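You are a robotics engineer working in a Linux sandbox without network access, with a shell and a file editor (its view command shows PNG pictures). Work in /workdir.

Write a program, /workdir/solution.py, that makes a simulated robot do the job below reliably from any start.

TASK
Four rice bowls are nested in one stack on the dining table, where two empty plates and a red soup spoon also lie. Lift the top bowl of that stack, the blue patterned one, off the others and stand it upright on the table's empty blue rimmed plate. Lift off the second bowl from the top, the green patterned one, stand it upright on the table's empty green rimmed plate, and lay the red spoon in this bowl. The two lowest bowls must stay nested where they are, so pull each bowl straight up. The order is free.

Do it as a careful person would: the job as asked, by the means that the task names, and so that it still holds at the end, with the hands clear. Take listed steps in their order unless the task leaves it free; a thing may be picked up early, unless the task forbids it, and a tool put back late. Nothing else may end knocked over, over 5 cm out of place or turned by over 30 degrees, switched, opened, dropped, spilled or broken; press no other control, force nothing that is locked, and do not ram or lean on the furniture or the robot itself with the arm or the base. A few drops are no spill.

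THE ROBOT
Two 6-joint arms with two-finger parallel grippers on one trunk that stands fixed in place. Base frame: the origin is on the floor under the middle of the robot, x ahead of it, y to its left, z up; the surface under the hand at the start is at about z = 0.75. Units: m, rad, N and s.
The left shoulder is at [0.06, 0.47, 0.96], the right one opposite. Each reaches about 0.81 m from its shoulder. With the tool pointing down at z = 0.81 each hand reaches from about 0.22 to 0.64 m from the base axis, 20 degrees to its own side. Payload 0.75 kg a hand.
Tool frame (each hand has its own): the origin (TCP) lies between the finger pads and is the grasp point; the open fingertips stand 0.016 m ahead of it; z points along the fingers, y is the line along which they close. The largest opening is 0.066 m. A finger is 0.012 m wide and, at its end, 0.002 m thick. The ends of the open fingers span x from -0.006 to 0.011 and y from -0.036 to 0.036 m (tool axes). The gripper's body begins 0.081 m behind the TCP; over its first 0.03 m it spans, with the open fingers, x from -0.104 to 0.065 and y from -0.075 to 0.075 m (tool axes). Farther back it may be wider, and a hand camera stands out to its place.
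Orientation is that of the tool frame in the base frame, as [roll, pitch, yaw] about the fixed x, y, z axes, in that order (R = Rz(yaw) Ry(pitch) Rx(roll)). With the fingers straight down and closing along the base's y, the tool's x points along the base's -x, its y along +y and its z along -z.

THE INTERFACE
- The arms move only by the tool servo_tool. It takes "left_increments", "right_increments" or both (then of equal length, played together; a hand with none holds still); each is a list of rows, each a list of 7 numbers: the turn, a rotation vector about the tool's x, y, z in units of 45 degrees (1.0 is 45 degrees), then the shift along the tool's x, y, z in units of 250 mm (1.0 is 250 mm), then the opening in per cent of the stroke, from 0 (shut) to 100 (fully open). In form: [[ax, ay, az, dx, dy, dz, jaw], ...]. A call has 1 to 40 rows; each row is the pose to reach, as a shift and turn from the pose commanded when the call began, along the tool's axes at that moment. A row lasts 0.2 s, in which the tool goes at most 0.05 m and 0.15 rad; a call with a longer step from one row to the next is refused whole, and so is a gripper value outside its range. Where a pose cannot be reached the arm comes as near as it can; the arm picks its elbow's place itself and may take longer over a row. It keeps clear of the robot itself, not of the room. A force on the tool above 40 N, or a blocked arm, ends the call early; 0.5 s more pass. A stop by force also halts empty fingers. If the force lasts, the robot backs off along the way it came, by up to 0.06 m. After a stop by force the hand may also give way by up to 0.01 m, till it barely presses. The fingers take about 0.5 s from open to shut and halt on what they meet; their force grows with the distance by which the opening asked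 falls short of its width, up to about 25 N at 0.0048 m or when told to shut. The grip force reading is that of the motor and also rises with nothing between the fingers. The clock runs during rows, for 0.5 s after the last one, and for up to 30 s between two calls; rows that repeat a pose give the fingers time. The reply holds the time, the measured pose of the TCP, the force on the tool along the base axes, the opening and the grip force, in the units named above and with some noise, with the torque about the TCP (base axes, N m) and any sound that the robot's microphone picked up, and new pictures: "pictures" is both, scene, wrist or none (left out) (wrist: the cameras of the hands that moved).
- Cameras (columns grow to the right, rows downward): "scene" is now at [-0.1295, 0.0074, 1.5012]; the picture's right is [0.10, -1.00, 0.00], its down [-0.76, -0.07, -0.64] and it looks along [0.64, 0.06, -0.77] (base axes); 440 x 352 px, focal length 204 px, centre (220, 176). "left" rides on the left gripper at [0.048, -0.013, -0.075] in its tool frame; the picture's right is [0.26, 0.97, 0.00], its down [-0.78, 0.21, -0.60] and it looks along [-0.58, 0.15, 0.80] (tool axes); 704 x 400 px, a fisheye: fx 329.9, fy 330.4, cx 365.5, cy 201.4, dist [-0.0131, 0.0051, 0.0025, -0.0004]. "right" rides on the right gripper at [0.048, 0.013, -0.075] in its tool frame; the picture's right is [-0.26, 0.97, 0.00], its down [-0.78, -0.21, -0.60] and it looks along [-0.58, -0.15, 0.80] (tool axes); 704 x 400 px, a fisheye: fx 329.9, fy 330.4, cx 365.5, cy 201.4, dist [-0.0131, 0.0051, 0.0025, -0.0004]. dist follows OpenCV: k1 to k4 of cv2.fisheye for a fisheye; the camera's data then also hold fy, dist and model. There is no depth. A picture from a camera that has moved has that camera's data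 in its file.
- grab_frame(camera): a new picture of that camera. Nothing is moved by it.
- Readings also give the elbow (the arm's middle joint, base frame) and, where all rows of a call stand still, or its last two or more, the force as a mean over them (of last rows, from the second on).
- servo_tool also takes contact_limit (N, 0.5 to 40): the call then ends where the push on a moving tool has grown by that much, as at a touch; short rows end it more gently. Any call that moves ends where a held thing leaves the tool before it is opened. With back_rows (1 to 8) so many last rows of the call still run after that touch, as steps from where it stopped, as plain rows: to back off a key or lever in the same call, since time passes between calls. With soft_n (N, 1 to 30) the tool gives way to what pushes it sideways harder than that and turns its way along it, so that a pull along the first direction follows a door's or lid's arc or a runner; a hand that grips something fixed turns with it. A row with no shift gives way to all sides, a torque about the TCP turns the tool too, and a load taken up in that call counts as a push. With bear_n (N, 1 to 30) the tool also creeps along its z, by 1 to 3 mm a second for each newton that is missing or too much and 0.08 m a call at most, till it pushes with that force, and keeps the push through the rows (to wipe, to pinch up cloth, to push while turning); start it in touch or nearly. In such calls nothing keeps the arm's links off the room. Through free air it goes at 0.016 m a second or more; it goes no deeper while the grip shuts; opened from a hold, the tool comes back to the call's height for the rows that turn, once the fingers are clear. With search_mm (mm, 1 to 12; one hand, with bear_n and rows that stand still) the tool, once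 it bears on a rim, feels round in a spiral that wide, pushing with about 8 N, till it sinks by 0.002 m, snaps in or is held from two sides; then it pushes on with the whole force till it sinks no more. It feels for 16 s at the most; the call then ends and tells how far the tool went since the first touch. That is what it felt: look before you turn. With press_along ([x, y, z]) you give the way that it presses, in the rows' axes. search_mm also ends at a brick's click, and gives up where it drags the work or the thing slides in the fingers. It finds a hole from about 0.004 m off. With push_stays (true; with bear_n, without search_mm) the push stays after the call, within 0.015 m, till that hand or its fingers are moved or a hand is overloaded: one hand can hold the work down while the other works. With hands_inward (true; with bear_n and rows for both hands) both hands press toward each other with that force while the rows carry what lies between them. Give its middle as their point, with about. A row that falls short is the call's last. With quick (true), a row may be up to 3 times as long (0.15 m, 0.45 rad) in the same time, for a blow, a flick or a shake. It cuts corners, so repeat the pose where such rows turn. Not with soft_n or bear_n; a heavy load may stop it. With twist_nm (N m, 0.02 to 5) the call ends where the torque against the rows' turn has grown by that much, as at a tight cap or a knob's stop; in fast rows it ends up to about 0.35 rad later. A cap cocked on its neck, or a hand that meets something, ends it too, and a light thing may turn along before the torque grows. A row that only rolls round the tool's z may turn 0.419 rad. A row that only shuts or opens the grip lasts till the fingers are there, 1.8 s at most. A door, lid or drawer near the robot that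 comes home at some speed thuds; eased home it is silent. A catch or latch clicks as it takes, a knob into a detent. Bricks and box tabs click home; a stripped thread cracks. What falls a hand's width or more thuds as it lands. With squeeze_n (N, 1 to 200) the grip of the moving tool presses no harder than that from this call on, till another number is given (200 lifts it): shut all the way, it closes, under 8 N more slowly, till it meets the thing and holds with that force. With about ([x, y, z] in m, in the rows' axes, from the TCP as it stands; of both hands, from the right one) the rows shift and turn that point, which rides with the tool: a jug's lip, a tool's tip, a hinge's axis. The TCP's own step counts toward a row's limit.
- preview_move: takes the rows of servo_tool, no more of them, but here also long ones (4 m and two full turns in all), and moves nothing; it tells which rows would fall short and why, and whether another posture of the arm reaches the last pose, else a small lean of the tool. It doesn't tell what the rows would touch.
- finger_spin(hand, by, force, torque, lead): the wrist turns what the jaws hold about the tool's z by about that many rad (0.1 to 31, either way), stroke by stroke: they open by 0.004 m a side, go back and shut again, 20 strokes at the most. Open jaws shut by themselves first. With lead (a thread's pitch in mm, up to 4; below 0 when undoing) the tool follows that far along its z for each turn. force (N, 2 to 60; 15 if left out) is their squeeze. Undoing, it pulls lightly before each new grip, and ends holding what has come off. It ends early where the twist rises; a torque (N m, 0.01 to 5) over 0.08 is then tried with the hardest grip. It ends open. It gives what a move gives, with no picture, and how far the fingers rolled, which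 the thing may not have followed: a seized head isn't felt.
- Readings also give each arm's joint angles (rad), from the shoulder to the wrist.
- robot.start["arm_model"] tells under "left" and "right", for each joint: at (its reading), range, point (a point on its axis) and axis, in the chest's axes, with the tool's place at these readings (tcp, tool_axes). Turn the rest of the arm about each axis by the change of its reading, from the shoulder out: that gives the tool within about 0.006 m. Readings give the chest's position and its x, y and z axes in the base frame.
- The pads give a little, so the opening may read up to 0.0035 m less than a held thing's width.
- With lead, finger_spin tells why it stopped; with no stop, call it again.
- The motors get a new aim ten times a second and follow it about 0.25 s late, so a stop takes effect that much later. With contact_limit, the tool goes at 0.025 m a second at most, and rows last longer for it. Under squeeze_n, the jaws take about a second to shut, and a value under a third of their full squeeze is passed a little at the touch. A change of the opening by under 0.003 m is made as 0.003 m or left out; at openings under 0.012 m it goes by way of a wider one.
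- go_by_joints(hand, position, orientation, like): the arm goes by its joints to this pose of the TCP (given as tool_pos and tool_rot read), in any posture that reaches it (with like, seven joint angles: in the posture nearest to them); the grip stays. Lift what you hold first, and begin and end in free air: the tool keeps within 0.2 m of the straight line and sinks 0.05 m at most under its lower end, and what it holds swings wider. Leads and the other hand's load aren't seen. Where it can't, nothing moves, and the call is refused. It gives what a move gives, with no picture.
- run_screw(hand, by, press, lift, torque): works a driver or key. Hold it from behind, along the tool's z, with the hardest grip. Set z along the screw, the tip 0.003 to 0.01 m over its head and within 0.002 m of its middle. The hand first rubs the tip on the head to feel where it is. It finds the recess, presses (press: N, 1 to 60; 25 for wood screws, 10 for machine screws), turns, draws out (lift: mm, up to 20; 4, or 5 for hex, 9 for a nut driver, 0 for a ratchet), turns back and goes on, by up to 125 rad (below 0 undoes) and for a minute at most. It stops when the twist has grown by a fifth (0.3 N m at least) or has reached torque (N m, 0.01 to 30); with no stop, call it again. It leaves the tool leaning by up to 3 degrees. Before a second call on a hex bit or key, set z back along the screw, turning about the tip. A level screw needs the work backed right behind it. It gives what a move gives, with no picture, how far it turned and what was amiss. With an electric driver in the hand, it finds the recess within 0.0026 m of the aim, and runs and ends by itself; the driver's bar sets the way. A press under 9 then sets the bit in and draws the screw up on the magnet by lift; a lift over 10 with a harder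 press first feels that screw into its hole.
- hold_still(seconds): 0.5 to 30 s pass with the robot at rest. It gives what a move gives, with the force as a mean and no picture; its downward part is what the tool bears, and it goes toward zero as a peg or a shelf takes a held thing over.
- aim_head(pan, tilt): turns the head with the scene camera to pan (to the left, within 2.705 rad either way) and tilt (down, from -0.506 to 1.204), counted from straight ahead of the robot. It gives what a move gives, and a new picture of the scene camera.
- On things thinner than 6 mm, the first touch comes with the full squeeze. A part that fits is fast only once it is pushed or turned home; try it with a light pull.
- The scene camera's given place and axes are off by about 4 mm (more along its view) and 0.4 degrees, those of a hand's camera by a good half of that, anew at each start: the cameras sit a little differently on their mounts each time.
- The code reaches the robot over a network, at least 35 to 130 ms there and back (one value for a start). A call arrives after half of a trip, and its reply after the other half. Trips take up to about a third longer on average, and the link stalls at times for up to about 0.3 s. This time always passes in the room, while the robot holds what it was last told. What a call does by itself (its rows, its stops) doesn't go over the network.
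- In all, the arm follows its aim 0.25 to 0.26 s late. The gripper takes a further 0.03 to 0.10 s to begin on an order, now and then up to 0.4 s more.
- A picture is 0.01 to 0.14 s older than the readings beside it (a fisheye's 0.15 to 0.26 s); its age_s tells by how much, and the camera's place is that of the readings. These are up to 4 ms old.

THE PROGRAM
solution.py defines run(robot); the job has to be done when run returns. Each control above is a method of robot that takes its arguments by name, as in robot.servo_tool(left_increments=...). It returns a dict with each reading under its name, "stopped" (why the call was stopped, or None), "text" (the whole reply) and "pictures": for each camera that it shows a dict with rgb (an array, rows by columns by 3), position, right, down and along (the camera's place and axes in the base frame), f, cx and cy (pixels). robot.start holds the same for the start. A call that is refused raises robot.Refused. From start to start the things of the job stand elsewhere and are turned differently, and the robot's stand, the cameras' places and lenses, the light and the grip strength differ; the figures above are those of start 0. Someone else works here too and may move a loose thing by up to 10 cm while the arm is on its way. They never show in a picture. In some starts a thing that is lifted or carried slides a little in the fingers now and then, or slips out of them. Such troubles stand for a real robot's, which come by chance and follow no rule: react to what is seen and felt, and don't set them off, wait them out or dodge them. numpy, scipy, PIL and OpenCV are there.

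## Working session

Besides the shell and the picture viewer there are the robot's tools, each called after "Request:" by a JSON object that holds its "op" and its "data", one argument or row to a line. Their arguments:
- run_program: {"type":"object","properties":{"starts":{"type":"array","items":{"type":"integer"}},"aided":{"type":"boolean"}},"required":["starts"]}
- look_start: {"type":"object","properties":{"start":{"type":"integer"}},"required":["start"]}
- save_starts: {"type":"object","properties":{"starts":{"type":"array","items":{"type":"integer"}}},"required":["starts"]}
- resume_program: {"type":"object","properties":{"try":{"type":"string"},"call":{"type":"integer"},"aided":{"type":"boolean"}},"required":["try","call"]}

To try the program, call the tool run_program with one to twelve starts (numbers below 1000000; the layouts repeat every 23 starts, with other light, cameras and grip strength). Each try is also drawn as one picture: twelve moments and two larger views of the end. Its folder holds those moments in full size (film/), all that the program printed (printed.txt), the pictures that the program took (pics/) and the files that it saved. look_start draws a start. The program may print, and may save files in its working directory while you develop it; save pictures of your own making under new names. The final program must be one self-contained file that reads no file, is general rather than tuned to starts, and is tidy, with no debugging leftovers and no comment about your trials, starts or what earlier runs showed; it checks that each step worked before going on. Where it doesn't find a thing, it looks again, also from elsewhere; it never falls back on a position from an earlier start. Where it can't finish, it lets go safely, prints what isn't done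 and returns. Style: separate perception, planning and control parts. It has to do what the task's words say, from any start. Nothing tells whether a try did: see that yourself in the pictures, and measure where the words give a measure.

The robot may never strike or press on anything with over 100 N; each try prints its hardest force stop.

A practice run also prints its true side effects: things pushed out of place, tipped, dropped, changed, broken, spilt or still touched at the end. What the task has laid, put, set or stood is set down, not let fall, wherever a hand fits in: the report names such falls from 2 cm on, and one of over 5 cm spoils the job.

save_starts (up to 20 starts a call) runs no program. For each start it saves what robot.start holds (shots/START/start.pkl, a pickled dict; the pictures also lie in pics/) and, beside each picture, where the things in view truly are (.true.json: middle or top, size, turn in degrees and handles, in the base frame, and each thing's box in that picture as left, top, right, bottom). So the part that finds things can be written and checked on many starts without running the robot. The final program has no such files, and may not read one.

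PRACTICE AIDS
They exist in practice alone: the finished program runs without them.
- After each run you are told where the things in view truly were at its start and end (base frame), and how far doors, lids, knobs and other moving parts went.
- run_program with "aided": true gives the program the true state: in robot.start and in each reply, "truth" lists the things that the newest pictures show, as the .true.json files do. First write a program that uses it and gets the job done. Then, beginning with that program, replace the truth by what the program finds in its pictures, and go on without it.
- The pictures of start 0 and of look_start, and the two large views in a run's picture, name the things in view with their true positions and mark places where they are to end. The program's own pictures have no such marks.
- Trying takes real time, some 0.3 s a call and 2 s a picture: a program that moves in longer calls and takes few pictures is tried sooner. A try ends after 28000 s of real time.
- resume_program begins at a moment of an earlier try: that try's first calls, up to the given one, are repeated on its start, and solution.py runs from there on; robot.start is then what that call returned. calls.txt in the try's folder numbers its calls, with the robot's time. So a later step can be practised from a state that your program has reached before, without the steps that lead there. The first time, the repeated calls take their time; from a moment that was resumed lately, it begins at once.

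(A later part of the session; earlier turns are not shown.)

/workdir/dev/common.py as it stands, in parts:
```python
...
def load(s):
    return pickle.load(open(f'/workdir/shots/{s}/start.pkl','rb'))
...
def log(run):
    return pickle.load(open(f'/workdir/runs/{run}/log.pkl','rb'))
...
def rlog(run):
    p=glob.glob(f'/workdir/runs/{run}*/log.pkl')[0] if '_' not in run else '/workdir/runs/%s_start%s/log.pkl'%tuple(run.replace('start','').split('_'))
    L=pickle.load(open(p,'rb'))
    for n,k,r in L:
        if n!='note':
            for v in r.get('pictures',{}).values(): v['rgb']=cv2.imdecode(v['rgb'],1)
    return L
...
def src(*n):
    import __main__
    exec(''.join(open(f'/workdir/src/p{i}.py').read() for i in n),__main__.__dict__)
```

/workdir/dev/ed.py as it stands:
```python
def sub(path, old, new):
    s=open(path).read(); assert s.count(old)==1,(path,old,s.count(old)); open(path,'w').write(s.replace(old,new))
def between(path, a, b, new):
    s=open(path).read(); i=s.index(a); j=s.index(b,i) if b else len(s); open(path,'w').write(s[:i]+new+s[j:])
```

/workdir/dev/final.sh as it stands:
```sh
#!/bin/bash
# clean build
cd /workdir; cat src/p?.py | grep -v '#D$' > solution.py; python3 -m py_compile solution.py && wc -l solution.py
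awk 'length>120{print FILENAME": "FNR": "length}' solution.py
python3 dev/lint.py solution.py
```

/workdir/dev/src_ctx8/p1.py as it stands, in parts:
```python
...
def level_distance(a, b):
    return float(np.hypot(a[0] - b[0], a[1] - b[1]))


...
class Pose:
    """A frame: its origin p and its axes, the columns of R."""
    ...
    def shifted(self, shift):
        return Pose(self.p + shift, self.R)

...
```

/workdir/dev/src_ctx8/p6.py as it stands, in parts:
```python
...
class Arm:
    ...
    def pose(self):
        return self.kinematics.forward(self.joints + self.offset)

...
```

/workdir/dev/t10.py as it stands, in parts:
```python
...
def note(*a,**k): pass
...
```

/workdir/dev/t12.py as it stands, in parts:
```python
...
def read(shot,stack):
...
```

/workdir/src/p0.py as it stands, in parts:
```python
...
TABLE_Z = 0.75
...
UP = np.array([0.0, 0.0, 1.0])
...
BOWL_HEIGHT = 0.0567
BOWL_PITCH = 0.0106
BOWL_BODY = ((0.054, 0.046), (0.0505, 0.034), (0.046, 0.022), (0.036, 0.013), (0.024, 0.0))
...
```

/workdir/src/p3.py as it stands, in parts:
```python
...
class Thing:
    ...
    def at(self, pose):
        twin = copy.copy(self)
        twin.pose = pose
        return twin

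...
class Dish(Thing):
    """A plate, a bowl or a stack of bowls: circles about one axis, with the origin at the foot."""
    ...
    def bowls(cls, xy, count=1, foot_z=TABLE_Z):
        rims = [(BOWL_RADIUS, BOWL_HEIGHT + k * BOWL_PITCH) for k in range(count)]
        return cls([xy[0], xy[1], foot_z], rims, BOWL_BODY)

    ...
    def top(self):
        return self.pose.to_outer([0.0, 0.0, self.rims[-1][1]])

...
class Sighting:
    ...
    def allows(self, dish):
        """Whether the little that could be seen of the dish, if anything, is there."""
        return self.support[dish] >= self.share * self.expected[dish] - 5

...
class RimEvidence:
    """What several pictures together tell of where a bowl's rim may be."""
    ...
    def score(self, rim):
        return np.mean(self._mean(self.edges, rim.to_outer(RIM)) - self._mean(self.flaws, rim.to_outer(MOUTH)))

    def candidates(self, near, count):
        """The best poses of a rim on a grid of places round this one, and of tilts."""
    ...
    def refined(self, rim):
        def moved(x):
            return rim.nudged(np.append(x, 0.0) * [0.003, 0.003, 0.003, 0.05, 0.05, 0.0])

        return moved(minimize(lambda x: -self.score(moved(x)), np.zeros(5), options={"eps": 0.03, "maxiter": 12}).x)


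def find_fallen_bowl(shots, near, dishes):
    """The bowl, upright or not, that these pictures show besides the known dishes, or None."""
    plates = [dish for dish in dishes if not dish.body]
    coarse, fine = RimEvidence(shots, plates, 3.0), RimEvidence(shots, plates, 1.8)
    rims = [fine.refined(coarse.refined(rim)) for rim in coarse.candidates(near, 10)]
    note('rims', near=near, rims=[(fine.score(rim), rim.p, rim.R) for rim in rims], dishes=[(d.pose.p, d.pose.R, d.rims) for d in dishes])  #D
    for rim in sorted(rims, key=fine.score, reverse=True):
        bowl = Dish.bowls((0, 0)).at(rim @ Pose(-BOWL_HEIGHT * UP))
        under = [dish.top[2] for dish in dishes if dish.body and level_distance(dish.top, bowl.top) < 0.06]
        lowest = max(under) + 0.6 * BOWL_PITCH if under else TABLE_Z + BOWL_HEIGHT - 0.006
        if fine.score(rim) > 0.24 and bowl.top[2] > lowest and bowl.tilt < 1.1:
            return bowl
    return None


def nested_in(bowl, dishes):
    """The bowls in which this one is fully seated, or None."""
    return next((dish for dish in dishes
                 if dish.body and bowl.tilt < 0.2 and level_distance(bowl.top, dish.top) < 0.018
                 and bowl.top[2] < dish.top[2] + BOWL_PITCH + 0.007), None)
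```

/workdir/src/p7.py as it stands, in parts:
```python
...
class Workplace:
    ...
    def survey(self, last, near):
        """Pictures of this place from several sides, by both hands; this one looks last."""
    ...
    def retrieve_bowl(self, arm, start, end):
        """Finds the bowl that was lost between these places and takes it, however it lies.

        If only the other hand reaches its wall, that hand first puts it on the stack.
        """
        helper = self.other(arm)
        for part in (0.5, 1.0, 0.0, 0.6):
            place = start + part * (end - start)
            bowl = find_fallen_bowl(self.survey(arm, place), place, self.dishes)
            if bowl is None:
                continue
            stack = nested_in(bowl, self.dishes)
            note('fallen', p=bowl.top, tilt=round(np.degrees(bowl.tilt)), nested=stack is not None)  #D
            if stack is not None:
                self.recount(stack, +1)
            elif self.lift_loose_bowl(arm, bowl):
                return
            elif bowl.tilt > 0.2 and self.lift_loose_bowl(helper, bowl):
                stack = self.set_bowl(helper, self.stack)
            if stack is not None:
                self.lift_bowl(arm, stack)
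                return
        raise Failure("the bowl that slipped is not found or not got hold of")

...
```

```bash
cd /workdir/dev && cat show.py pic.py && python3 show.py 043_start85 300 520 | cut -c1-230 | head -150
```

```text
from common import *
import sys
def show(run,lo=0,hi=9999,only=None):
    L=rlog(run)
    for i,(n,k,r) in enumerate(L):
        if not lo<=i<=hi: continue
        if n=='note' and (not only or k[0] in only):
            if k[0]=='look': s=f"d {r['d'][:3]*1e3} {np.degrees(r['d'][3:])} {r['sup']} {'' if r['ok'] else 'LOST'}"
            elif k[0]=='held': s=f"d {r['d'][:3]*1e3} {np.degrees(r['d'][3:])} {r['sup']} tilt {np.degrees(r['tilt']):.1f}"
            else: s=' '.join(f'{a} {np.round(np.array(b)*1e3,1) if a in ("err","opening","p") else b}' for a,b in r.items() if a not in('shot','top'))
            print(i,*k,' '.join(s.split()))
        elif n!='note' and r.get('stopped'): print(i,n,'t %.1f'%r['time'],'STOP',r['stopped'])
if __name__=='__main__': show(sys.argv[1],*map(int,sys.argv[2:4]))
from common import *
import sys
src(0,1,2,3)
def frame(L,i):
    """picture at or before log index i, with the fitted dishes of the following look note"""
    j=i
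    while L[j][0]=='note' or not L[j][2].get('pictures'): j-=1
    pic=list(L[j][2]['pictures'].values())[0]; im=pic['rgb'].copy()
    if L[i][0]=='note' and 'dishes' in L[i][2]:
        r=L[i][2]; shot=Shot(pic,Pose(*r['shot']))
        for p,R,rims in r['dishes']:
            for q in shot.project(Pose(p,R).to_outer(circle(*rims[-1],40))): cv2.circle(im,tuple(int(v) for v in np.clip(np.round(q*8),-9e4,9e4)),10,(255,0,255),-1,cv2.LINE_AA,3)
    return im
if __name__=='__main__':
    ims=[];lab=[]
    for a in sys.argv[3:]:
        run,idx=a.split(':'); L=rlog(run)
        for i in idx.split(','): ims.append(frame(L,int(i))); lab.append(run+':'+i)
    sheet(ims,int(sys.argv[1]),scale=float(sys.argv[2]),labels=lab)
302 survey right d [-0. -0. 0. -0. -0. 0.] sup [(0, 0), (139, 180)]
306 survey left d [-0. -0. -0. -0. 0. -0.] sup [(83, 83), (97, 97)]
309 survey left d [ 0. -0. 0. -0. -0. -0.] sup [(32, 32), (144, 144)]
312 survey left d [ 0. -0. -0. 0. -0. -0.] sup [(54, 54), (156, 156)]
313 rims near [0.4 0.1 0.8] rims [(np.float32(0.3348913), array([0.4, 0. , 0.8]), array([[ 1. , 0. , 0. ], [ 0. , 1. , -0.1], [-0. , 0.1, 1. ]])), (np.float32(0.13135506), array([ 0.4, -0. , 0.8]), array([[ 0.9, 0.1, 0.5], [ 0.1, 
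314 fallen p [395.1 8.7 825.2] tilt 8 nested False
317 survey left d [ 0. 0. -0. 0. -0. 0.] sup [(27, 27), (131, 132), (17, 38)]
320 survey left d [-0. 0. -0. -0. -0. 0.] sup [(23, 23), (126, 126), (35, 41)]
325 loose shut arm left err [1.9 1. 4. ] opening 2.8 off 0
328 carry yaw 0
331 look left d [-0.1 -2.2 4.2] [-0.4 -0.1 0.2] [(32, 32), (8, 18), (28, 31), (0, 0)]
334 set err [ 4.2 -2. 4.7]
342 look left d [-0.4 -3.9 -1.6] [-0.5 -0.3 -0.5] [(30, 30), (7, 10), (84, 86), (0, 0), (74, 80)]
343 rests sup (74, 80) err [ 2.3 2.2 41.7]
346 look left d [ 7.1 1.2 -5.7] [ 0.8 -0.1 -0.2] [(94, 94), (34, 34), (57, 57), (62, 63), (61, 61)]
347 rests sup (94, 94) err [0. 0. 0.]
350 look left d [-3.6 -1.7 2.9] [-0. 0.2 -0.6] [(36, 36), (23, 23), (96, 97), (11, 11), (66, 69)]
351 red area area 1416
356 look right d [ 4.2 -7.5 0.5] [-0.4 -0.5 -0.4] [(0, 0), (69, 70), (0, 0), (42, 42), (0, 0)]
359 look right d [ 0.5 -2.2 -0.2] [ 0.3 0.2 -0.9] [(9, 11), (61, 61), (0, 0), (38, 38), (0, 0)]
362 look right d [ 0.8 -1.7 -0.2] [ 0.1 -0.2 -0.3] [(29, 29), (54, 54), (0, 0), (39, 39), (0, 0)]
365 look right d [-0.6 -0.1 -0.2] [ 0. 0. -0.1] [(31, 31), (51, 51), (0, 0), (37, 37), (0, 0)]
368 pinch err [-1.7 -1.2 -1. ]
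371 shut err [-1.3 0. -0.4] opening 2.8
373 carry yaw 0
374 servo_tool t 397.7 STOP stopped in row 12 (right hand): the held thing left the tool; the commanded pose is now the measured one
381 survey left d [ 0. 0. -0. 0. 0. 0.] sup [(62, 102), (0, 0)]
384 survey left d [ 0. -0. -0. 0. -0. -0.] sup [(16, 54), (26, 43)]
387 survey left d [-0. 0. 0. -0. -0. -0.] sup [(57, 76), (52, 81)]
391 survey right d [-0. 0. -0. 0. 0. 0.] sup [(71, 76), (55, 63)]
394 survey right d [-0. 0. 0. 0. -0. 0.] sup [(100, 100), (34, 56)]
397 survey right d [-0. 0. 0. -0. -0. 0.] sup [(34, 40), (69, 114)]
398 rims near [ 0.4 -0.1 0.8] rims [(np.float32(0.56233436), array([ 0.4, -0. , 0.8]), array([[ 1. , -0. , 0. ], [ 0. , 1. , -0.1], [-0. , 0.1, 1. ]])), (np.float32(0.44673824), array([ 0.4, -0.1, 0.8]), array([[ 1., 0., 0.], [-0.
399 fallen p [440.1 -40.9 807.7] tilt 4 nested False
402 survey right d [ 0. -0. 0. -0. -0. -0.] sup [(54, 54), (3, 44), (41, 41)]
405 survey right d [-0. -0. -0. -0. -0. 0.] sup [(47, 47), (4, 32), (37, 40)]
410 loose shut arm right err [0.4 3.5 1.2] opening 2.8 off 0
413 carry yaw 0
416 look right d [ 0.5 -1.3 -3. ] [ 0. 0.1 -0.1] [(17, 36), (25, 34), (0, 0), (0, 0), (76, 80)]
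419 set err [1.7 0.4 5.6]
426 look right d [ 2.4 2.6 -2.2] [ 0.4 -0. -0.1] [(33, 116), (38, 38), (44, 46), (1, 57), (68, 73)]
427 rests sup (33, 116) err [0. 0. 0.]
430 look right d [ 1.1 0.6 -0.5] [ 0. -0.1 0. ] [(32, 104), (35, 53), (38, 40), (3, 41), (70, 76)]
431 rests sup (32, 104) err [0. 0. 0.]
434 look right d [-0.3 0.3 1.1] [-0.4 -0.1 0.2] [(57, 147), (59, 59), (53, 53), (0, 39), (68, 73)]
435 rests sup (57, 147) err [0. 0. 0.]
442 survey left d [ 0. 0. 0. -0. 0. 0.] sup [(86, 115), (0, 0)]
445 survey left d [ 0. -0. -0. -0. -0. -0.] sup [(41, 80), (47, 47)]
448 survey left d [ 0. 0. 0. 0. -0. -0.] sup [(63, 86), (85, 86)]
452 survey right d [-0. -0. 0. -0. 0. -0.] sup [(90, 91), (67, 67)]
455 survey right d [-0. 0. 0. 0. -0. 0.] sup [(105, 105), (49, 57)]
458 survey right d [-0. 0. 0. 0. -0. 0.] sup [(39, 47), (88, 115)]
459 rims near [ 0.4 -0.1 0.8] rims [(np.float32(0.6524231), array([ 0.4, -0. , 0.8]), array([[ 1. , -0. , -0.2], [-0. , 1. , -0.3], [ 0.2, 0.3, 0.9]])), (np.float32(0.5899163), array([ 0.4, -0.2, 0.8]), array([[ 1., 0., 0.], [-0.,
460 fallen p [374.8 -21.7 823.8] tilt 20 nested False
463 survey right d [ 0. -0. -0. -0. 0. -0.] sup [(30, 42), (52, 52), (57, 59)]
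466 survey right d [-0. -0. 0. -0. -0. 0.] sup [(30, 37), (48, 48), (52, 57)]
472 loose shut arm right err [-1.8 1. 2.2] opening 22.4 off 0
481 survey left d [-0. 0. 0. -0. 0. 0.] sup [(80, 115), (0, 0)]
484 survey left d [ 0. -0. -0. -0. -0. -0.] sup [(34, 79), (46, 46)]
487 survey left d [ 0. 0. 0. 0. -0. -0.] sup [(58, 89), (86, 86)]
491 survey right d [ 0. -0. -0. -0. -0. -0.] sup [(70, 88), (52, 52)]
494 survey right d [-0. 0. 0. 0. 0. 0.] sup [(105, 105), (55, 55)]
497 survey right d [-0. 0. 0. 0. -0. 0.] sup [(39, 49), (98, 117)]
498 rims near [ 0.4 -0.1 0.8] rims [(np.float32(0.6561549), array([ 0.4, -0. , 0.8]), array([[ 1. , -0. , -0.2], [-0. , 1. , -0.3], [ 0.2, 0.3, 0.9]])), (np.float32(0.58875686), array([ 0.4, -0.2, 0.8]), array([[ 1., 0., 0.], [-0.
499 fallen p [374. -28.9 823.5] tilt 20 nested False
502 survey right d [ 0. -0. -0. -0. 0. 0.] sup [(32, 43), (60, 60), (55, 59)]
505 survey right d [-0. -0. 0. -0. 0. 0.] sup [(29, 35), (44, 44), (49, 55)]
510 loose shut arm right err [ 0.7 -0.1 2.9] opening 16.4 off 0
519 survey left d [-0. 0. 0. 0. 0. -0.] sup [(78, 115), (0, 0)]
```

```bash
cd /workdir/dev && python3 pic.py 3 0.7 043_start85:365,384,391,394,402,405,416,420,426,434,455,466 && echo ok
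```

```text
ok
```

View /workdir/dev/v.png

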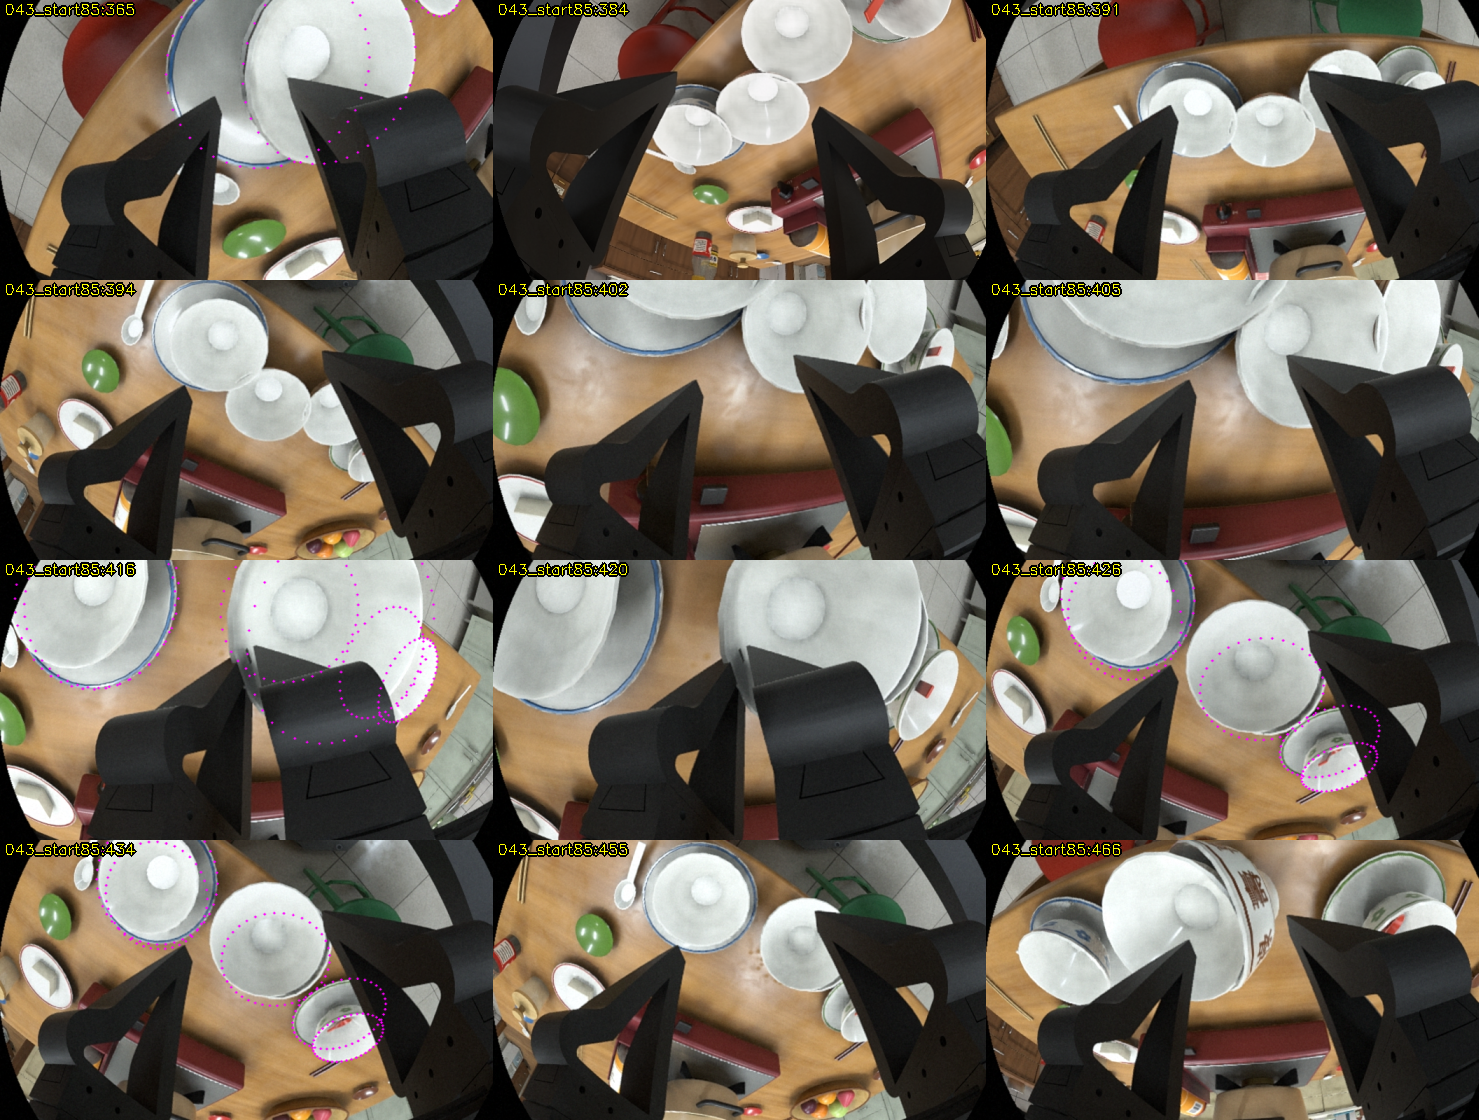

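```bash
cd /workdir/dev && python3 - <<'EOF'
from common import *
np.set_printoptions(precision=3,suppress=True)
L=rlog('043_start85')
for i in (398,459):
    r=L[i][2]
    print(i,'dishes',[(p,len(rims)) for p,R,rims in r['dishes']])
    for s,p,R in r['rims']:
        if s>0.15: print('  %.2f'%s,p,'tilt %.0f'%np.degrees(np.arccos(R[2,2])),R[:,2])
EOF
cat common.py; cat x/e14*; cat ../runs/043_start85/printed.txt | cut -c1-200 | grep -v '^\[' | head -30
```

```text
398 dishes [(array([0.392, 0.006, 0.75 ]), 1), (array([ 0.419, -0.154,  0.75 ]), 1), (array([0.412, 0.178, 0.75 ]), 1), (array([ 0.415, -0.132,  0.755]), 1), (array([0.413, 0.181, 0.755]), 1)]
  0.56 [ 0.44  -0.041  0.808] tilt 4 [ 0.012 -0.072  0.997]
  0.45 [ 0.405 -0.139  0.813] tilt 0 [0.    0.006 1.   ]
  0.42 [0.389 0.051 0.808] tilt 0 [0.006 0.006 1.   ]
  0.21 [0.372 0.055 0.825] tilt 59 [-0.853 -0.116  0.509]
  0.17 [ 0.432 -0.143  0.809] tilt 51 [ 0.691 -0.348  0.634]
  0.16 [ 0.435 -0.006  0.82 ] tilt 44 [0.357 0.591 0.724]
  0.17 [ 0.44  -0.103  0.812] tilt 62 [0.877 0.083 0.473]
  0.15 [0.44  0.009 0.804] tilt 64 [0.441 0.783 0.439]
  0.16 [ 0.428 -0.095  0.823] tilt 47 [0.693 0.235 0.682]
459 dishes [(array([0.392, 0.006, 0.75 ]), 1), (array([ 0.423, -0.155,  0.75 ]), 1), (array([0.414, 0.178, 0.75 ]), 1), (array([ 0.416, -0.135,  0.755]), 1), (array([0.416, 0.184, 0.755]), 1)]
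  0.65 [ 0.375 -0.022  0.824] tilt 20 [-0.199 -0.287  0.937]
  0.59 [ 0.406 -0.153  0.813] tilt 1 [0.007 0.006 1.   ]
import pickle, json, numpy as np, cv2
def load(s):
    return pickle.load(open(f'/workdir/shots/{s}/start.pkl','rb'))
def truth(s):
    T={}
    for c in ['scene','left','right']:
        for t in json.load(open(f'/workdir/shots/{s}/pics/000_{c}.true.json'))['things']:
            T.setdefault(t['name'],t)
    return T
def log(run):
    return pickle.load(open(f'/workdir/runs/{run}/log.pkl','rb'))
def sheet(ims,cols,name='v.png',scale=1.0,labels=None):
    ims=[np.ascontiguousarray(i) for i in ims]
    if scale!=1: ims=[cv2.resize(i,None,fx=scale,fy=scale,interpolation=cv2.INTER_AREA if scale<1 else cv2.INTER_CUBIC) for i in ims]
    H=max(i.shape[0] for i in ims); W=max(i.shape[1] for i in ims)
    ims=[cv2.copyMakeBorder(i,0,H-i.shape[0],0,W-i.shape[1],0) for i in ims]
    if labels:
        for i,l in zip(ims,labels): cv2.putText(i,str(l),(4,14),0,0.5,(0,0,0),3); cv2.putText(i,str(l),(4,14),0,0.5,(255,255,0),1)
    while len(ims)%cols: ims.append(np.zeros_like(ims[0]))
    M=np.vstack([np.hstack(ims[i:i+cols]) for i in range(0,len(ims),cols)])
    cv2.imwrite('/workdir/dev/'+name,M[...,::-1])
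import glob
def rlog(run):
    p=glob.glob(f'/workdir/runs/{run}*/log.pkl')[0] if '_' not in run else '/workdir/runs/%s_start%s/log.pkl'%tuple(run.replace('start','').split('_'))
    L=pickle.load(open(p,'rb'))
    for n,k,r in L:
        if n!='note':
            for v in r.get('pictures',{}).values(): v['rgb']=cv2.imdecode(v['rgb'],1)
    return L
np.set_printoptions(precision=1,suppress=True,linewidth=180)
def src(*n):
    import __main__
    exec(''.join(open(f'/workdir/src/p{i}.py').read() for i in n),__main__.__dict__)

_set_bowl = Workplace.set_bowl
def set_bowl(self, arm, base):
    at, self.drop = getattr(self, "drop", None), None
    if at is None: return _set_bowl(self, arm, base)
    held = arm.load.pose; start = (arm.pose @ held).p
    path = plan_carrying(arm, base, self.dishes)[1]
    total = level_distance((path[-1] @ held).p, start); at = total / 2 + at
    real = arm.robot
    class Wrap:
        Refused = real.Refused
        def servo_tool(s, **k):
            (key, rows), = k.items(); R = arm.kinematics.forward(arm.aim).R
            d = np.array([np.hypot(*(R @ np.array(r[3:6]))[:2]) * 0.25 for r in rows])
            n = int(np.argmax(d > at - 0.012)); rows = [list(r) for r in rows[:n + 1]]
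            a, b = np.array(rows[n - 1]), np.array(rows[n]); f = (at - 0.012 - d[n - 1]) / (d[n] - d[n - 1])
            rows[n] = list(a + f * (b - a))
            for j in (1, 2):
                r = a + (f + 0.8 * j) * (b - a); r[6] = 14.0; rows.append([float(v) for v in r])
            reply = dict(real.servo_tool(**{key: [[float(v) for v in r] for r in rows]})); reply["stopped"] = reply["stopped"] or "test"
            return reply
    arm.robot = Wrap()
    try: arm.move(path[0], *path)
    except (Blocked, Slip): pass
    finally: arm.robot = real
    note('drop', off=round(at * 1000), total=round(total * 1000))
    print('drop at', round(at * 1000), 'of', round(total * 1000))
    arm.load = None; arm.jaw = 0.01
    raise Slip("test")
Workplace.set_bowl = set_bowl
def do(self):
    place = self.place; place.prepare(); self.read_plates(self.find_dishes())
    rng = np.random.default_rng(int(1e4 * abs(place.robot.start["left_tool_pos"][0])))
    plate = self.plates["blue"]; arm = self.arm_for(plate); plate.beside = self.stack
    self.serve("blue", self.stack)
    place.drop = rng.uniform(-0.015, 0.015)
    place.move_bowl(arm, self.stack, self.bowls["blue"])
    self.serve("green", self.stack)
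    place.drop = rng.uniform(-0.015, 0.015)
    place.move_bowl(arm, self.bowls["blue"], self.stack)
    plate.beside = None
    self.serve("blue", self.bowls["blue"])
    self.to_do.clear()
Job.do = do
Note: from the top the bowls are blue, red, green, brown; the red one is lifted aside and then nested in the lowest one.
Trouble: the right hand lost its hold; the bowl is looked for and taken again.
Trouble: the right hand lost its hold; the bowl is looked for and taken again.
Trouble: the left hand lost its hold; the bowl is looked for and taken again.
Trouble: the right hand lost its hold; the bowl is looked for and taken again.
Trouble: the fingers missed the bowl's wall; the bowl is looked for and taken again.
Trouble: the fingers missed the bowl's wall; the bowl is looked for and taken again.
Trouble: the fingers missed the bowl's wall; the bowl is looked for and taken again.
Trouble: the fingers missed the bowl's wall; the bowl is looked for and taken again.
Trouble: the fingers missed the bowl's wall; the bowl is looked for and taken again.
Stopped: the bowl does not get onto its place.
Not done: the bowl that was lifted aside nested in the stack again.
```

```bash
cd /workdir/dev && ls ../runs/043_start85 && cat t9.py | head -40 && python3 - <<'EOF'
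from common import *
import os
np.set_printoptions(precision=3,suppress=True)
n=0
for d in sorted(glob.glob('/workdir/runs/0[34]*/log.pkl')):
    try: L=pickle.load(open(d,'rb'))
    except Exception: continue
    for i,(nm,k,r) in enumerate(L):
        if nm=='note' and k[0]=='rims' and 'dishes' in r:
            n+=1
            good=[]
            for s,p,R in sorted(r['rims'],key=lambda t:-t[0]):
                if s>0.22 and all(np.linalg.norm(p-q[1])>0.006 for q in good): good.append((s,p,np.degrees(np.arccos(R[2,2]))))
            known=[p+[0,0,rims[-1][1]] for p,R,rims in r['dishes'] if rims and rims[-1][0]<0.06]
            out=[]
            for s,p,t in good:
                j=int(np.argmin([np.hypot(*(p-q)[:2]) for q in known])) if known else -1
                if j>=0: out.append('%.2f k%d d%.0f dz%.0f t%.0f'%(s,j,1e3*np.hypot(*(p-known[j])[:2]),1e3*(p-known[j])[2],t))
            print(d.split('/')[-2][:3]+'_'+d.split('start')[-1].split('/')[0],i,' | '.join(out))
print(n)
EOF
```

```text
calls.txt
film
film.png
log.pkl
pics
printed.txt
solution.py
from common import *
import sys
np.set_printoptions(precision=3,suppress=True)
for d in sorted(glob.glob(f'/workdir/runs/{sys.argv[1]}_*/log.pkl')):
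    print(d.split('/')[-2]); L=pickle.load(open(d,'rb')); T={}
    want=False
    for i,(n,k,r) in enumerate(L):
        if n!='note' and isinstance(r,dict) and r.get('truth'):
            tr=r['truth']; tr=tr['things'] if isinstance(tr,dict) else tr
            for t in tr:
                if 'rice bowl' in t['name']: T[t['name'].split()[0]]=np.r_[np.round(np.array(t['centre'])*1e3),t['tilt']].astype(int)
        if n=='note' and k[0] in('drop','fallen','loose shut','rests'):
            s={a:(np.round(b,3) if isinstance(b,np.ndarray) else b) for a,b in r.items() if a not in('at','err','sup')}
            print(' ',i,k[0],s,'|',*[f'{c[:2]}{T[c]}' for c in('red','blue','brown') if c in T])
030_23 70 0.54 k0 d3 dz1 t2 | 0.49 k0 d177 dz-16 t1
030_23 193 0.61 k0 d3 dz1 t1 | 0.27 k0 d185 dz-22 t56
030_23 229 0.63 k0 d3 dz1 t0 | 0.36 k0 d193 dz-18 t53
030_23 265 0.65 k0 d3 dz1 t0 | 0.43 k0 d174 dz-22 t56
030_23 373 0.56 k0 d5 dz-3 t7 | 0.42 k0 d151 dz-11 t17 | 0.27 k0 d14 dz-22 t65
030_23 480 0.52 k0 d3 dz-7 t8 | 0.26 k0 d179 dz-22 t53
030_24 55 0.54 k0 d7 dz10 t6
030_26 55 0.56 k0 d6 dz-1 t4 | 0.47 k0 d155 dz-15 t1
030_26 163 0.63 k0 d3 dz1 t2 | 0.22 k0 d194 dz-18 t52
030_26 183 0.63 k0 d3 dz1 t1 | 0.42 k0 d4 dz-18 t22 | 0.25 k0 d194 dz-17 t52 | 0.22 k0 d192 dz-23 t48
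030_26 205 0.39 k0 d193 dz-14 t52 | 0.38 k0 d2 dz0 t1 | 0.26 k0 d190 dz-19 t48
030_26 312 0.64 k0 d4 dz12 t0
030_26 453 0.30 k0 d0 dz21 t47 | 0.25 k0 d8 dz-17 t23 | 0.25 k0 d7 dz-2 t24 | 0.24 k0 d8 dz2 t54
030_29 55 0.64 k0 d7 dz8 t4
030_29 97 0.47 k0 d1 dz20 t51 | 0.30 k0 d9 dz0 t27 | 0.29 k0 d11 dz-11 t27
031_24 55 0.54 k0 d7 dz11 t7 | 0.24 k0 d17 dz-10 t58
031_24 168 0.54 k0 d2 dz1 t0
031_24 189 0.27 k0 d200 dz-22 t54
031_24 335 0.57 k0 d5 dz1 t2 | 0.54 k0 d162 dz-17 t1
031_24 445 0.56 k0 d99 dz-17 t29 | 0.43 k0 d9 dz-1 t5
031_26 55 0.65 k0 d6 dz-0 t5 | 0.50 k0 d157 dz-15 t2
031_26 164 0.61 k0 d4 dz-0 t1 | 0.48 k0 d2 dz-14 t16 | 0.24 k0 d200 dz-24 t54
031_26 185 0.43 k0 d4 dz1 t1 | 0.36 k0 d199 dz-18 t56 | 0.26 k0 d1 dz-6 t6
031_26 293 0.60 k0 d6 dz9 t6
031_26 405 0.29 k0 d1 dz21 t48 | 0.27 k0 d5 dz-4 t26 | 0.24 k0 d3 dz10 t43
031_29 55 0.56 k0 d2 dz27 t40 | 0.26 k0 d2 dz-16 t21
031_29 162 0.54 k0 d196 dz-16 t1 | 0.47 k0 d11 dz-13 t16
031_29 288 0.56 k0 d4 dz12 t1
031_29 332 0.62 k0 d4 dz0 t1 | 0.52 k0 d146 dz-16 t1
031_29 439 0.61 k0 d6 dz11 t0
031_29 554 0.56 k0 d4 dz0 t1 | 0.49 k0 d150 dz-18 t5
032_20 184 0.35 k0 d14 dz9 t8
033_12 203 0.40 k0 d9 dz12 t1 | 0.30 k0 d8 dz0 t18
033_18 62 0.60 k0 d6 dz1 t1 | 0.49 k0 d165 dz-18 t3
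033_18 136 0.68 k0 d3 dz0 t1 | 0.59 k1 d1 dz12 t1
034_18 53 0.59 k0 d6 dz8 t8
034_18 128 0.64 k0 d5 dz0 t1 | 0.60 k1 d6 dz1 t1
034_18 152 0.69 k1 d6 dz1 t1 | 0.42 k0 d5 dz-0 t2 | 0.23 k1 d29 dz-7 t33
034_18 172 0.85 k0 d6 dz1 t1 | 0.48 k1 d7 dz1 t2
034_18 192 0.61 k1 d8 dz1 t2 | 0.54 k0 d5 dz-3 t6
035_55 213 0.71 k0 d1 dz2 t0 | 0.61 k1 d11 dz12 t0
035_55 258 0.67 k0 d1 dz1 t1 | 0.56 k1 d15 dz11 t0
035_55 303 0.61 k0 d15 dz-0 t1 | 0.55 k1 d5 dz0 t1 | 0.23 k1 d20 dz-10 t40
035_55 326 0.83 k0 d14 dz1 t0 | 0.42 k1 d4 dz1 t1 | 0.35 k2 d4 dz1 t0
035_55 349 0.66 k1 d3 dz1 t0
035_55 372 0.68 k0 d15 dz0 t1 | 0.59 k1 d4 dz0 t1
035_66 101 0.64 k0 d4 dz1 t2 | 0.54 k1 d4 dz12 t2
036_59 65 0.53 k0 d3 dz13 t1
037_47 113 0.63 k0 d9 dz14 t1 | 0.59 k1 d2 dz2 t0 | 0.25 k1 d15 dz-4 t21
037_47 159 0.64 k0 d9 dz13 t1 | 0.61 k1 d2 dz3 t1
038_38 67 0.60 k0 d5 dz13 t1 | 0.29 k0 d14 dz-24 t52
038_38 147 0.60 k1 d1 dz2 t1 | 0.31 k0 d2 dz17 t49
038_39 63 0.57 k0 d8 dz12 t2
038_39 141 0.60 k0 d12 dz13 t2 | 0.55 k1 d4 dz1 t1
038_44 252 0.70 k0 d1 dz2 t1 | 0.54 k1 d6 dz30 t32
038_58 77 0.56 k0 d4 dz-0 t3 | 0.23 k0 d188 dz-24 t48
038_58 101 0.40 k0 d4 dz-0 t3 | 0.26 k0 d185 dz-22 t52
039_42 181 0.33 k0 d89 dz10 t8 | 0.22 k0 d94 dz17 t23
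039_42 220 0.27 k0 d89 dz10 t8
039_65 230 0.65 k0 d2 dz4 t1 | 0.53 k1 d89 dz16 t47 | 0.45 k1 d18 dz4 t0
039_65 270 0.75 k0 d3 dz3 t1 | 0.50 k1 d21 dz2 t1
039_65 293 0.89 k0 d3 dz2 t1 | 0.41 k1 d20 dz2 t2 | 0.32 k2 d3 dz1 t1
039_65 318 0.64 k1 d22 dz2 t1 | 0.52 k0 d3 dz3 t1
039_65 341 0.77 k0 d4 dz3 t1 | 0.53 k1 d21 dz2 t2
039_67 113 0.57 k0 d4 dz1 t1 | 0.53 k1 d1 dz11 t1
039_67 312 0.38 k0 d5 dz26 t50
039_70 98 0.61 k0 d7 dz3 t1 | 0.59 k1 d1 dz2 t0
039_70 123 0.71 k1 d1 dz3 t1 | 0.41 k0 d5 dz1 t2 | 0.23 k1 d32 dz-7 t31
039_70 147 0.77 k0 d7 dz2 t1 | 0.40 k1 d1 dz2 t1
039_70 170 0.60 k0 d6 dz2 t1 | 0.60 k1 d1 dz3 t0
039_74 108 0.56 k0 d7 dz11 t3 | 0.49 k1 d2 dz2 t1
040_0 91 0.64 k1 d66 dz62 t11 | 0.32 k0 d2 dz-12 t16 | 0.28 k1 d0 dz-2 t10 | 0.23 k0 d49 dz24 t62
040_0 164 0.58 k0 d2 dz0 t2 | 0.52 k1 d34 dz22 t11 | 0.29 k1 d12 dz-5 t72
040_0 237 0.65 k0 d4 dz2 t0 | 0.58 k1 d9 dz2 t0 | 0.22 k1 d20 dz-8 t37
040_0 262 0.68 k1 d8 dz2 t0 | 0.41 k0 d4 dz2 t1
040_0 285 0.86 k0 d4 dz2 t0 | 0.45 k1 d8 dz2 t1
040_0 308 0.68 k0 d4 dz2 t0 | 0.66 k1 d9 dz2 t1
040_1 91 0.65 k1 d63 dz61 t11 | 0.28 k0 d6 dz-7 t12 | 0.25 k1 d2 dz5 t5 | 0.23 k1 d19 dz-2 t26 | 0.22 k1 d4 dz-9 t14
040_1 165 0.61 k0 d2 dz-1 t1 | 0.32 k1 d16 dz20 t47
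040_1 238 0.51 k1 d67 dz50 t28 | 0.38 k0 d3 dz0 t3 | 0.31 k1 d4 dz1 t2
040_1 312 0.54 k1 d46 dz18 t16 | 0.51 k0 d1 dz0 t1
040_2 92 0.64 k0 d4 dz0 t1 | 0.62 k1 d13 dz13 t1 | 0.23 k1 d11 dz3 t33
040_2 171 0.65 k1 d57 dz57 t13 | 0.40 k0 d3 dz-2 t1 | 0.25 k1 d6 dz18 t14 | 0.23 k1 d5 dz5 t34
040_2 209 0.57 k0 d3 dz-1 t1 | 0.44 k1 d12 dz14 t21
040_2 301 0.61 k0 d7 dz0 t1 | 0.28 k1 d27 dz-9 t62
040_2 327 0.33 k0 d6 dz-3 t3
040_2 350 0.68 k0 d9 dz2 t0
040_2 373 0.52 k0 d7 dz0 t1 | 0.31 k1 d27 dz-8 t64
040_3 91 0.66 k0 d4 dz1 t0 | 0.60 k1 d12 dz11 t1
040_3 170 0.25 k0 d9 dz-6 t19 | 0.24 k1 d8 dz11 t20 | 0.24 k1 d68 dz41 t20 | 0.24 k1 d7 dz-6 t14 | 0.23 k1 d71 dz46 t8 | 0.23 k1 d51 dz15 t52
040_3 270 0.68 k0 d99 dz-9 t1 | 0.55 k1 d17 dz2 t1 | 0.48 k0 d9 dz-7 t1 | 0.32 k0 d115 dz-13 t55
040_3 343 0.78 k0 d98 dz-4 t26 | 0.52 k1 d13 dz1 t1 | 0.51 k0 d15 dz-11 t1 | 0.35 k0 d116 dz-14 t55
041_0 91 0.54 k1 d68 dz53 t27 | 0.41 k0 d6 dz1 t2 | 0.24 k1 d6 dz1 t2
041_0 201 0.74 k0 d8 dz1 t0 | 0.54 k1 d34 dz13 t17
041_0 267 0.54 k0 d2 dz2 t0 | 0.46 k0 d161 dz-12 t55
041_1 92 0.67 k0 d3 dz1 t2 | 0.59 k1 d16 dz1 t1 | 0.25 k1 d5 dz-3 t26
041_1 116 0.72 k1 d16 dz0 t1 | 0.51 k0 d2 dz-0 t1
041_1 140 0.65 k0 d3 dz-0 t4 | 0.41 k1 d16 dz0 t2
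041_1 163 0.64 k1 d16 dz1 t1 | 0.62 k0 d1 dz1 t0 | 0.27 k1 d6 dz-4 t23
041_2 91 0.62 k0 d4 dz1 t0 | 0.49 k1 d28 dz-1 t1
041_2 115 0.56 k1 d28 dz-0 t1 | 0.45 k0 d5 dz0 t0
041_2 138 0.73 k0 d5 dz2 t1 | 0.33 k1 d27 dz1 t1
041_2 162 0.56 k0 d5 dz1 t0 | 0.47 k1 d28 dz-2 t2
041_3 91 0.71 k0 d5 dz1 t1 | 0.31 k1 d13 dz20 t47
041_3 217 0.58 k0 d62 dz62 t7 | 0.34 k1 d5 dz1 t2 | 0.31 k0 d1 dz4 t0 | 0.22 k1 d55 dz29 t47
041_4 58 0.34 k0 d0 dz20 t48 | 0.24 k0 d11 dz-2 t24
041_4 163 0.58 k1 d2 dz2 t1 | 0.47 k0 d12 dz24 t52 | 0.26 k1 d23 dz-6 t30 | 0.24 k0 d13 dz-4 t25
041_4 307 0.55 k0 d6 dz3 t1 | 0.49 k1 d40 dz16 t17
041_4 378 0.56 k0 d140 dz-8 t56 | 0.48 k0 d13 dz13 t6
041_5 58 0.60 k0 d4 dz12 t0
041_5 136 0.57 k1 d6 dz1 t0 | 0.49 k0 d2 dz26 t46
041_5 208 0.68 k0 d6 dz11 t1 | 0.63 k1 d2 dz1 t0
041_5 290 0.65 k0 d5 dz12 t1
041_5 374 0.59 k1 d23 dz33 t34 | 0.56 k0 d1 dz1 t1
041_5 435 0.65 k0 d2 dz22 t6 | 0.45 k1 d22 dz-1 t0
041_5 492 0.54 k0 d17 dz14 t9 | 0.45 k1 d22 dz-1 t1
041_5 571 0.47 k0 d5 dz21 t50 | 0.44 k1 d3 dz1 t0
042_18 65 0.35 k0 d0 dz22 t48 | 0.23 k0 d11 dz2 t24 | 0.22 k0 d8 dz-4 t25
042_6 234 0.71 k0 d1 dz3 t1 | 0.64 k1 d10 dz13 t1
043_78 69 0.58 k0 d6 dz1 t2 | 0.55 k0 d149 dz-15 t0
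043_78 298 0.57 k0 d175 dz-4 t1 | 0.48 k0 d1 dz2 t0
043_85 113 0.66 k0 d8 dz11 t1 | 0.60 k1 d1 dz1 t0
043_85 158 0.60 k1 d0 dz1 t1 | 0.43 k0 d1 dz23 t52
043_85 313 0.33 k0 d15 dz19 t8
043_85 398 0.56 k0 d68 dz1 t4 | 0.45 k1 d12 dz1 t0 | 0.42 k0 d45 dz1 t0
043_85 459 0.65 k0 d33 dz17 t20 | 0.59 k1 d20 dz1 t1
043_85 498 0.66 k0 d39 dz17 t20 | 0.59 k1 d21 dz1 t1 | 0.24 k0 d21 dz36 t26
043_85 536 0.59 k1 d21 dz1 t1 | 0.57 k0 d57 dz17 t24
043_85 574 0.59 k1 d20 dz1 t1 | 0.55 k0 d61 dz16 t20 | 0.23 k0 d70 dz51 t31
043_85 612 0.57 k1 d20 dz1 t1 | 0.56 k0 d65 dz17 t20
130
```

```bash
cd /workdir/dev && python3 - <<'EOF'
from common import *
np.set_printoptions(precision=3,suppress=True)
rows=[]
for d in sorted(glob.glob('/workdir/runs/0[34]*/log.pkl')):
    try: L=pickle.load(open(d,'rb'))
    except Exception: continue
    notes=[(i,k,r) for i,(n,k,r) in enumerate(L) if n=='note']
    for a,b in zip(notes,notes[1:]):
        if a[1][0]=='carry' and b[1][0]=='look' and 'dishes' in b[2]:
            r=b[2]; D=r['dishes']; held=D[-1]
            cand=[(np.hypot(*(p-held[0])[:2])-(0.02 if rims[-1][0]<0.06 else 0),j) for j,(p,R,rims) in enumerate(D[:-1]) if rims]
            j=min(cand)[1]; s,e=r['sup'][j]
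            rows.append((d.split('/')[-2],b[0],'bowl' if D[j][2][-1][0]<0.06 else 'plate',s,e,min(cand)[0]))
import collections
print(len(rows))
for kind in('bowl','plate'):
    R=[r for r in rows if r[2]==kind]
    print(kind,len(R),np.percentile([r[4] for r in R],[0,5,25,50,75,100]))
    print([ (r[0][:3]+'_'+r[0].split('start')[1],r[1],r[3],r[4]) for r in R if r[3]<0.7*r[4]-2])
EOF
```

```text
423
bowl 205 [ 0.  0.  0. 31. 36. 77.]
[('039_42', 282, 0, 34), ('040_0', 109, 9, 18), ('040_3', 188, 0, 42), ('040_3', 199, 33, 77), ('040_3', 210, 36, 69), ('040_3', 214, 32, 49), ('040_3', 361, 0, 32), ('040_3', 370, 1, 40), ('041_3', 109, 0, 3), ('043_85', 416, 17, 36)]
plate 218 [ 4. 28. 30. 31. 33. 48.]
[('030_26', 503, 17, 31), ('031_24', 207, 0, 4), ('031_29', 140, 4, 38), ('039_72', 158, 20, 32), ('039_74', 45, 6, 27), ('043_86', 159, 12, 22)]
```

```bash
cd /workdir/dev && python3 - <<'EOF'
from common import *
rows=[];N=0
for d in sorted(glob.glob('/workdir/runs/0[34]*/log.pkl')):
    try: L=pickle.load(open(d,'rb'))
    except Exception: continue
    notes=[(i,k,r) for i,(n,k,r) in enumerate(L) if n=='note']
    for b,c in zip(notes,notes[1:]):
        if b[1][0]=='look' and 'hand' in b[2] and c[1][0] not in('spoon','rests'):
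            r=b[2]; D=r['dishes'][:len(r['sup'])]; h=r['hand'][0]
            j=min((np.hypot(*(p-h)[:2])-(0.03 if rims[-1][0]<0.06 else 0),j) for j,(p,R,rims) in enumerate(D) if rims)[1]
            s,e=r['sup'][j]; N+=1
            if 0.5*e-5<=s<0.7*e-4 and s<max(22,.5*e): rows.append((d.split('/')[-2][:3]+'_'+d.split('start')[1].split('/')[0],b[0],s,e,c[1][0]))
print(N,rows)
EOF
```

```text
3020 [('030_26', 503, 17, 31, 'set'), ('041_5', 439, 59, 124, 'search'), ('041_5', 446, 59, 123, 'search'), ('041_5', 503, 56, 121, 'search'), ('043_85', 416, 17, 36, 'set')]
```

```bash
cd /workdir && cp -r src dev/src_ctx9 && python3 - <<'EOF'
exec(open('dev/ed.py').read())
sub('src/p3.py','return self.support[dish] >= self.share * self.expected[dish] - 5','return self.support[dish] >= 0.7 * self.expected[dish] - 4')
between('src/p3.py','def find_fallen_bowl(','def nested_in(','''def find_bowls(shots, near, dishes):
    """The bowls, upright or not, that these pictures show round this place, clearest first."""
    plates = [dish for dish in dishes if not dish.body]
    coarse, fine = RimEvidence(shots, plates, 3.0), RimEvidence(shots, plates, 1.8)
    rims = [fine.refined(coarse.refined(rim)) for rim in coarse.candidates(near, 10)]
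    note('rims', near=near, rims=[(fine.score(rim), rim.p, rim.R) for rim in rims], dishes=[(d.pose.p, d.pose.R, d.rims) for d in dishes])  #D
    clear = sorted((rim for rim in rims if fine.score(rim) > 0.24), key=fine.score, reverse=True)
    return [Dish.bowls((0, 0)).at(rim @ Pose(-BOWL_HEIGHT * UP)) for rim in clear]


def follow_pushed(bowls, dishes):
    """Moves the known bowls to where these are seen, as a falling one may have pushed them."""
    for dish in dishes:
        shifts = [bowl.top - dish.top for bowl in bowls
                  if dish.body and bowl.tilt < 0.1 and abs(bowl.top[2] - dish.top[2]) < 0.005]
        shift = min(shifts, key=np.linalg.norm, default=np.zeros(3))
        if 0.01 < np.linalg.norm(shift) < 0.06:
            dish.pose = dish.pose.shifted(shift * [1.0, 1.0, 0.0])


def fallen_among(bowls, dishes):
    """The first of these bowls that is none of the known ones, or None."""
    for bowl in bowls:
        under = [dish.top[2] for dish in dishes if dish.body and level_distance(dish.top, bowl.top) < 0.06]
        lowest = max(under) + 0.6 * BOWL_PITCH if under else TABLE_Z + BOWL_HEIGHT - 0.006
        if bowl.top[2] > lowest and bowl.tilt < 1.1:
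            return bowl
    return None


''')
sub('src/p7.py','''            bowl = find_fallen_bowl(self.survey(arm, place), place, self.dishes)
''','''            bowls = find_bowls(self.survey(arm, place), place, self.dishes)
            follow_pushed(bowls, self.dishes)
            bowl = fallen_among(bowls, self.dishes)
''')
EOF
cd dev && python3 - <<'EOF'
from common import *
src(0,1,2,3)
np.set_printoptions(precision=3,suppress=True)
# replay the recorded rims through the new sorting
n=0;ch=0
for d in sorted(glob.glob('/workdir/runs/0[34]*/log.pkl')):
    try: L=pickle.load(open(d,'rb'))
    except Exception: continue
    for i,(nm,k,r) in enumerate(L):
        if nm=='note' and k[0]=='rims' and 'dishes' in r:
            def mk():
                D=[]
                for p,R,rims in r['dishes']:
                    x=Dish(p,rims,BOWL_BODY if rims[-1][0]<0.06 else ()); D.append(x)
                return D
            B=[Dish.bowls((0,0)).at(Pose(p,R)@Pose(-BOWL_HEIGHT*UP)) for s,p,R in sorted(r['rims'],key=lambda t:-t[0]) if s>0.24]
            D0,D1=mk(),mk(); follow_pushed(B,D1); a,b=fallen_among(B,D0),fallen_among(B,D1); n+=1
            mv=[round(1e3*level_distance(x.top,y.top)) for x,y in zip(D0,D1) if level_distance(x.top,y.top)>0]
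            na,nb=(a is not None and nested_in(a,D0) is not None),(b is not None and nested_in(b,D1) is not None)
            if mv or a is not b: print(d.split('/')[-2],i,mv,'same' if a is b else 'DIFF',na,nb)
print(n)
EOF
cd /workdir && dev/final.sh
```

```text
035_start55 303 [15] same False False
035_start55 326 [14] same False False
035_start55 372 [15] same False False
039_start65 230 [18] same False False
039_start65 270 [21] same False False
039_start65 293 [20] same False False
039_start65 318 [22] same False False
039_start65 341 [21] same False False
040_start3 270 [17] same False False
040_start3 343 [13] same False False
041_start1 92 [16] same False False
041_start1 116 [16] same False False
041_start1 140 [16] same False False
041_start1 163 [16] same False False
041_start2 91 [28] same False False
041_start2 115 [28] same False False
041_start2 138 [27] same False False
041_start2 162 [28] same False False
041_start5 435 [22] same False False
041_start5 492 [22] same True True
043_start85 398 [45, 12] same False False
043_start85 459 [20] same False False
043_start85 498 [21] same False False
043_start85 536 [21] same False False
043_start85 574 [20] same False False
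043_start85 612 [20] same False False
130
1954 solution.py
```

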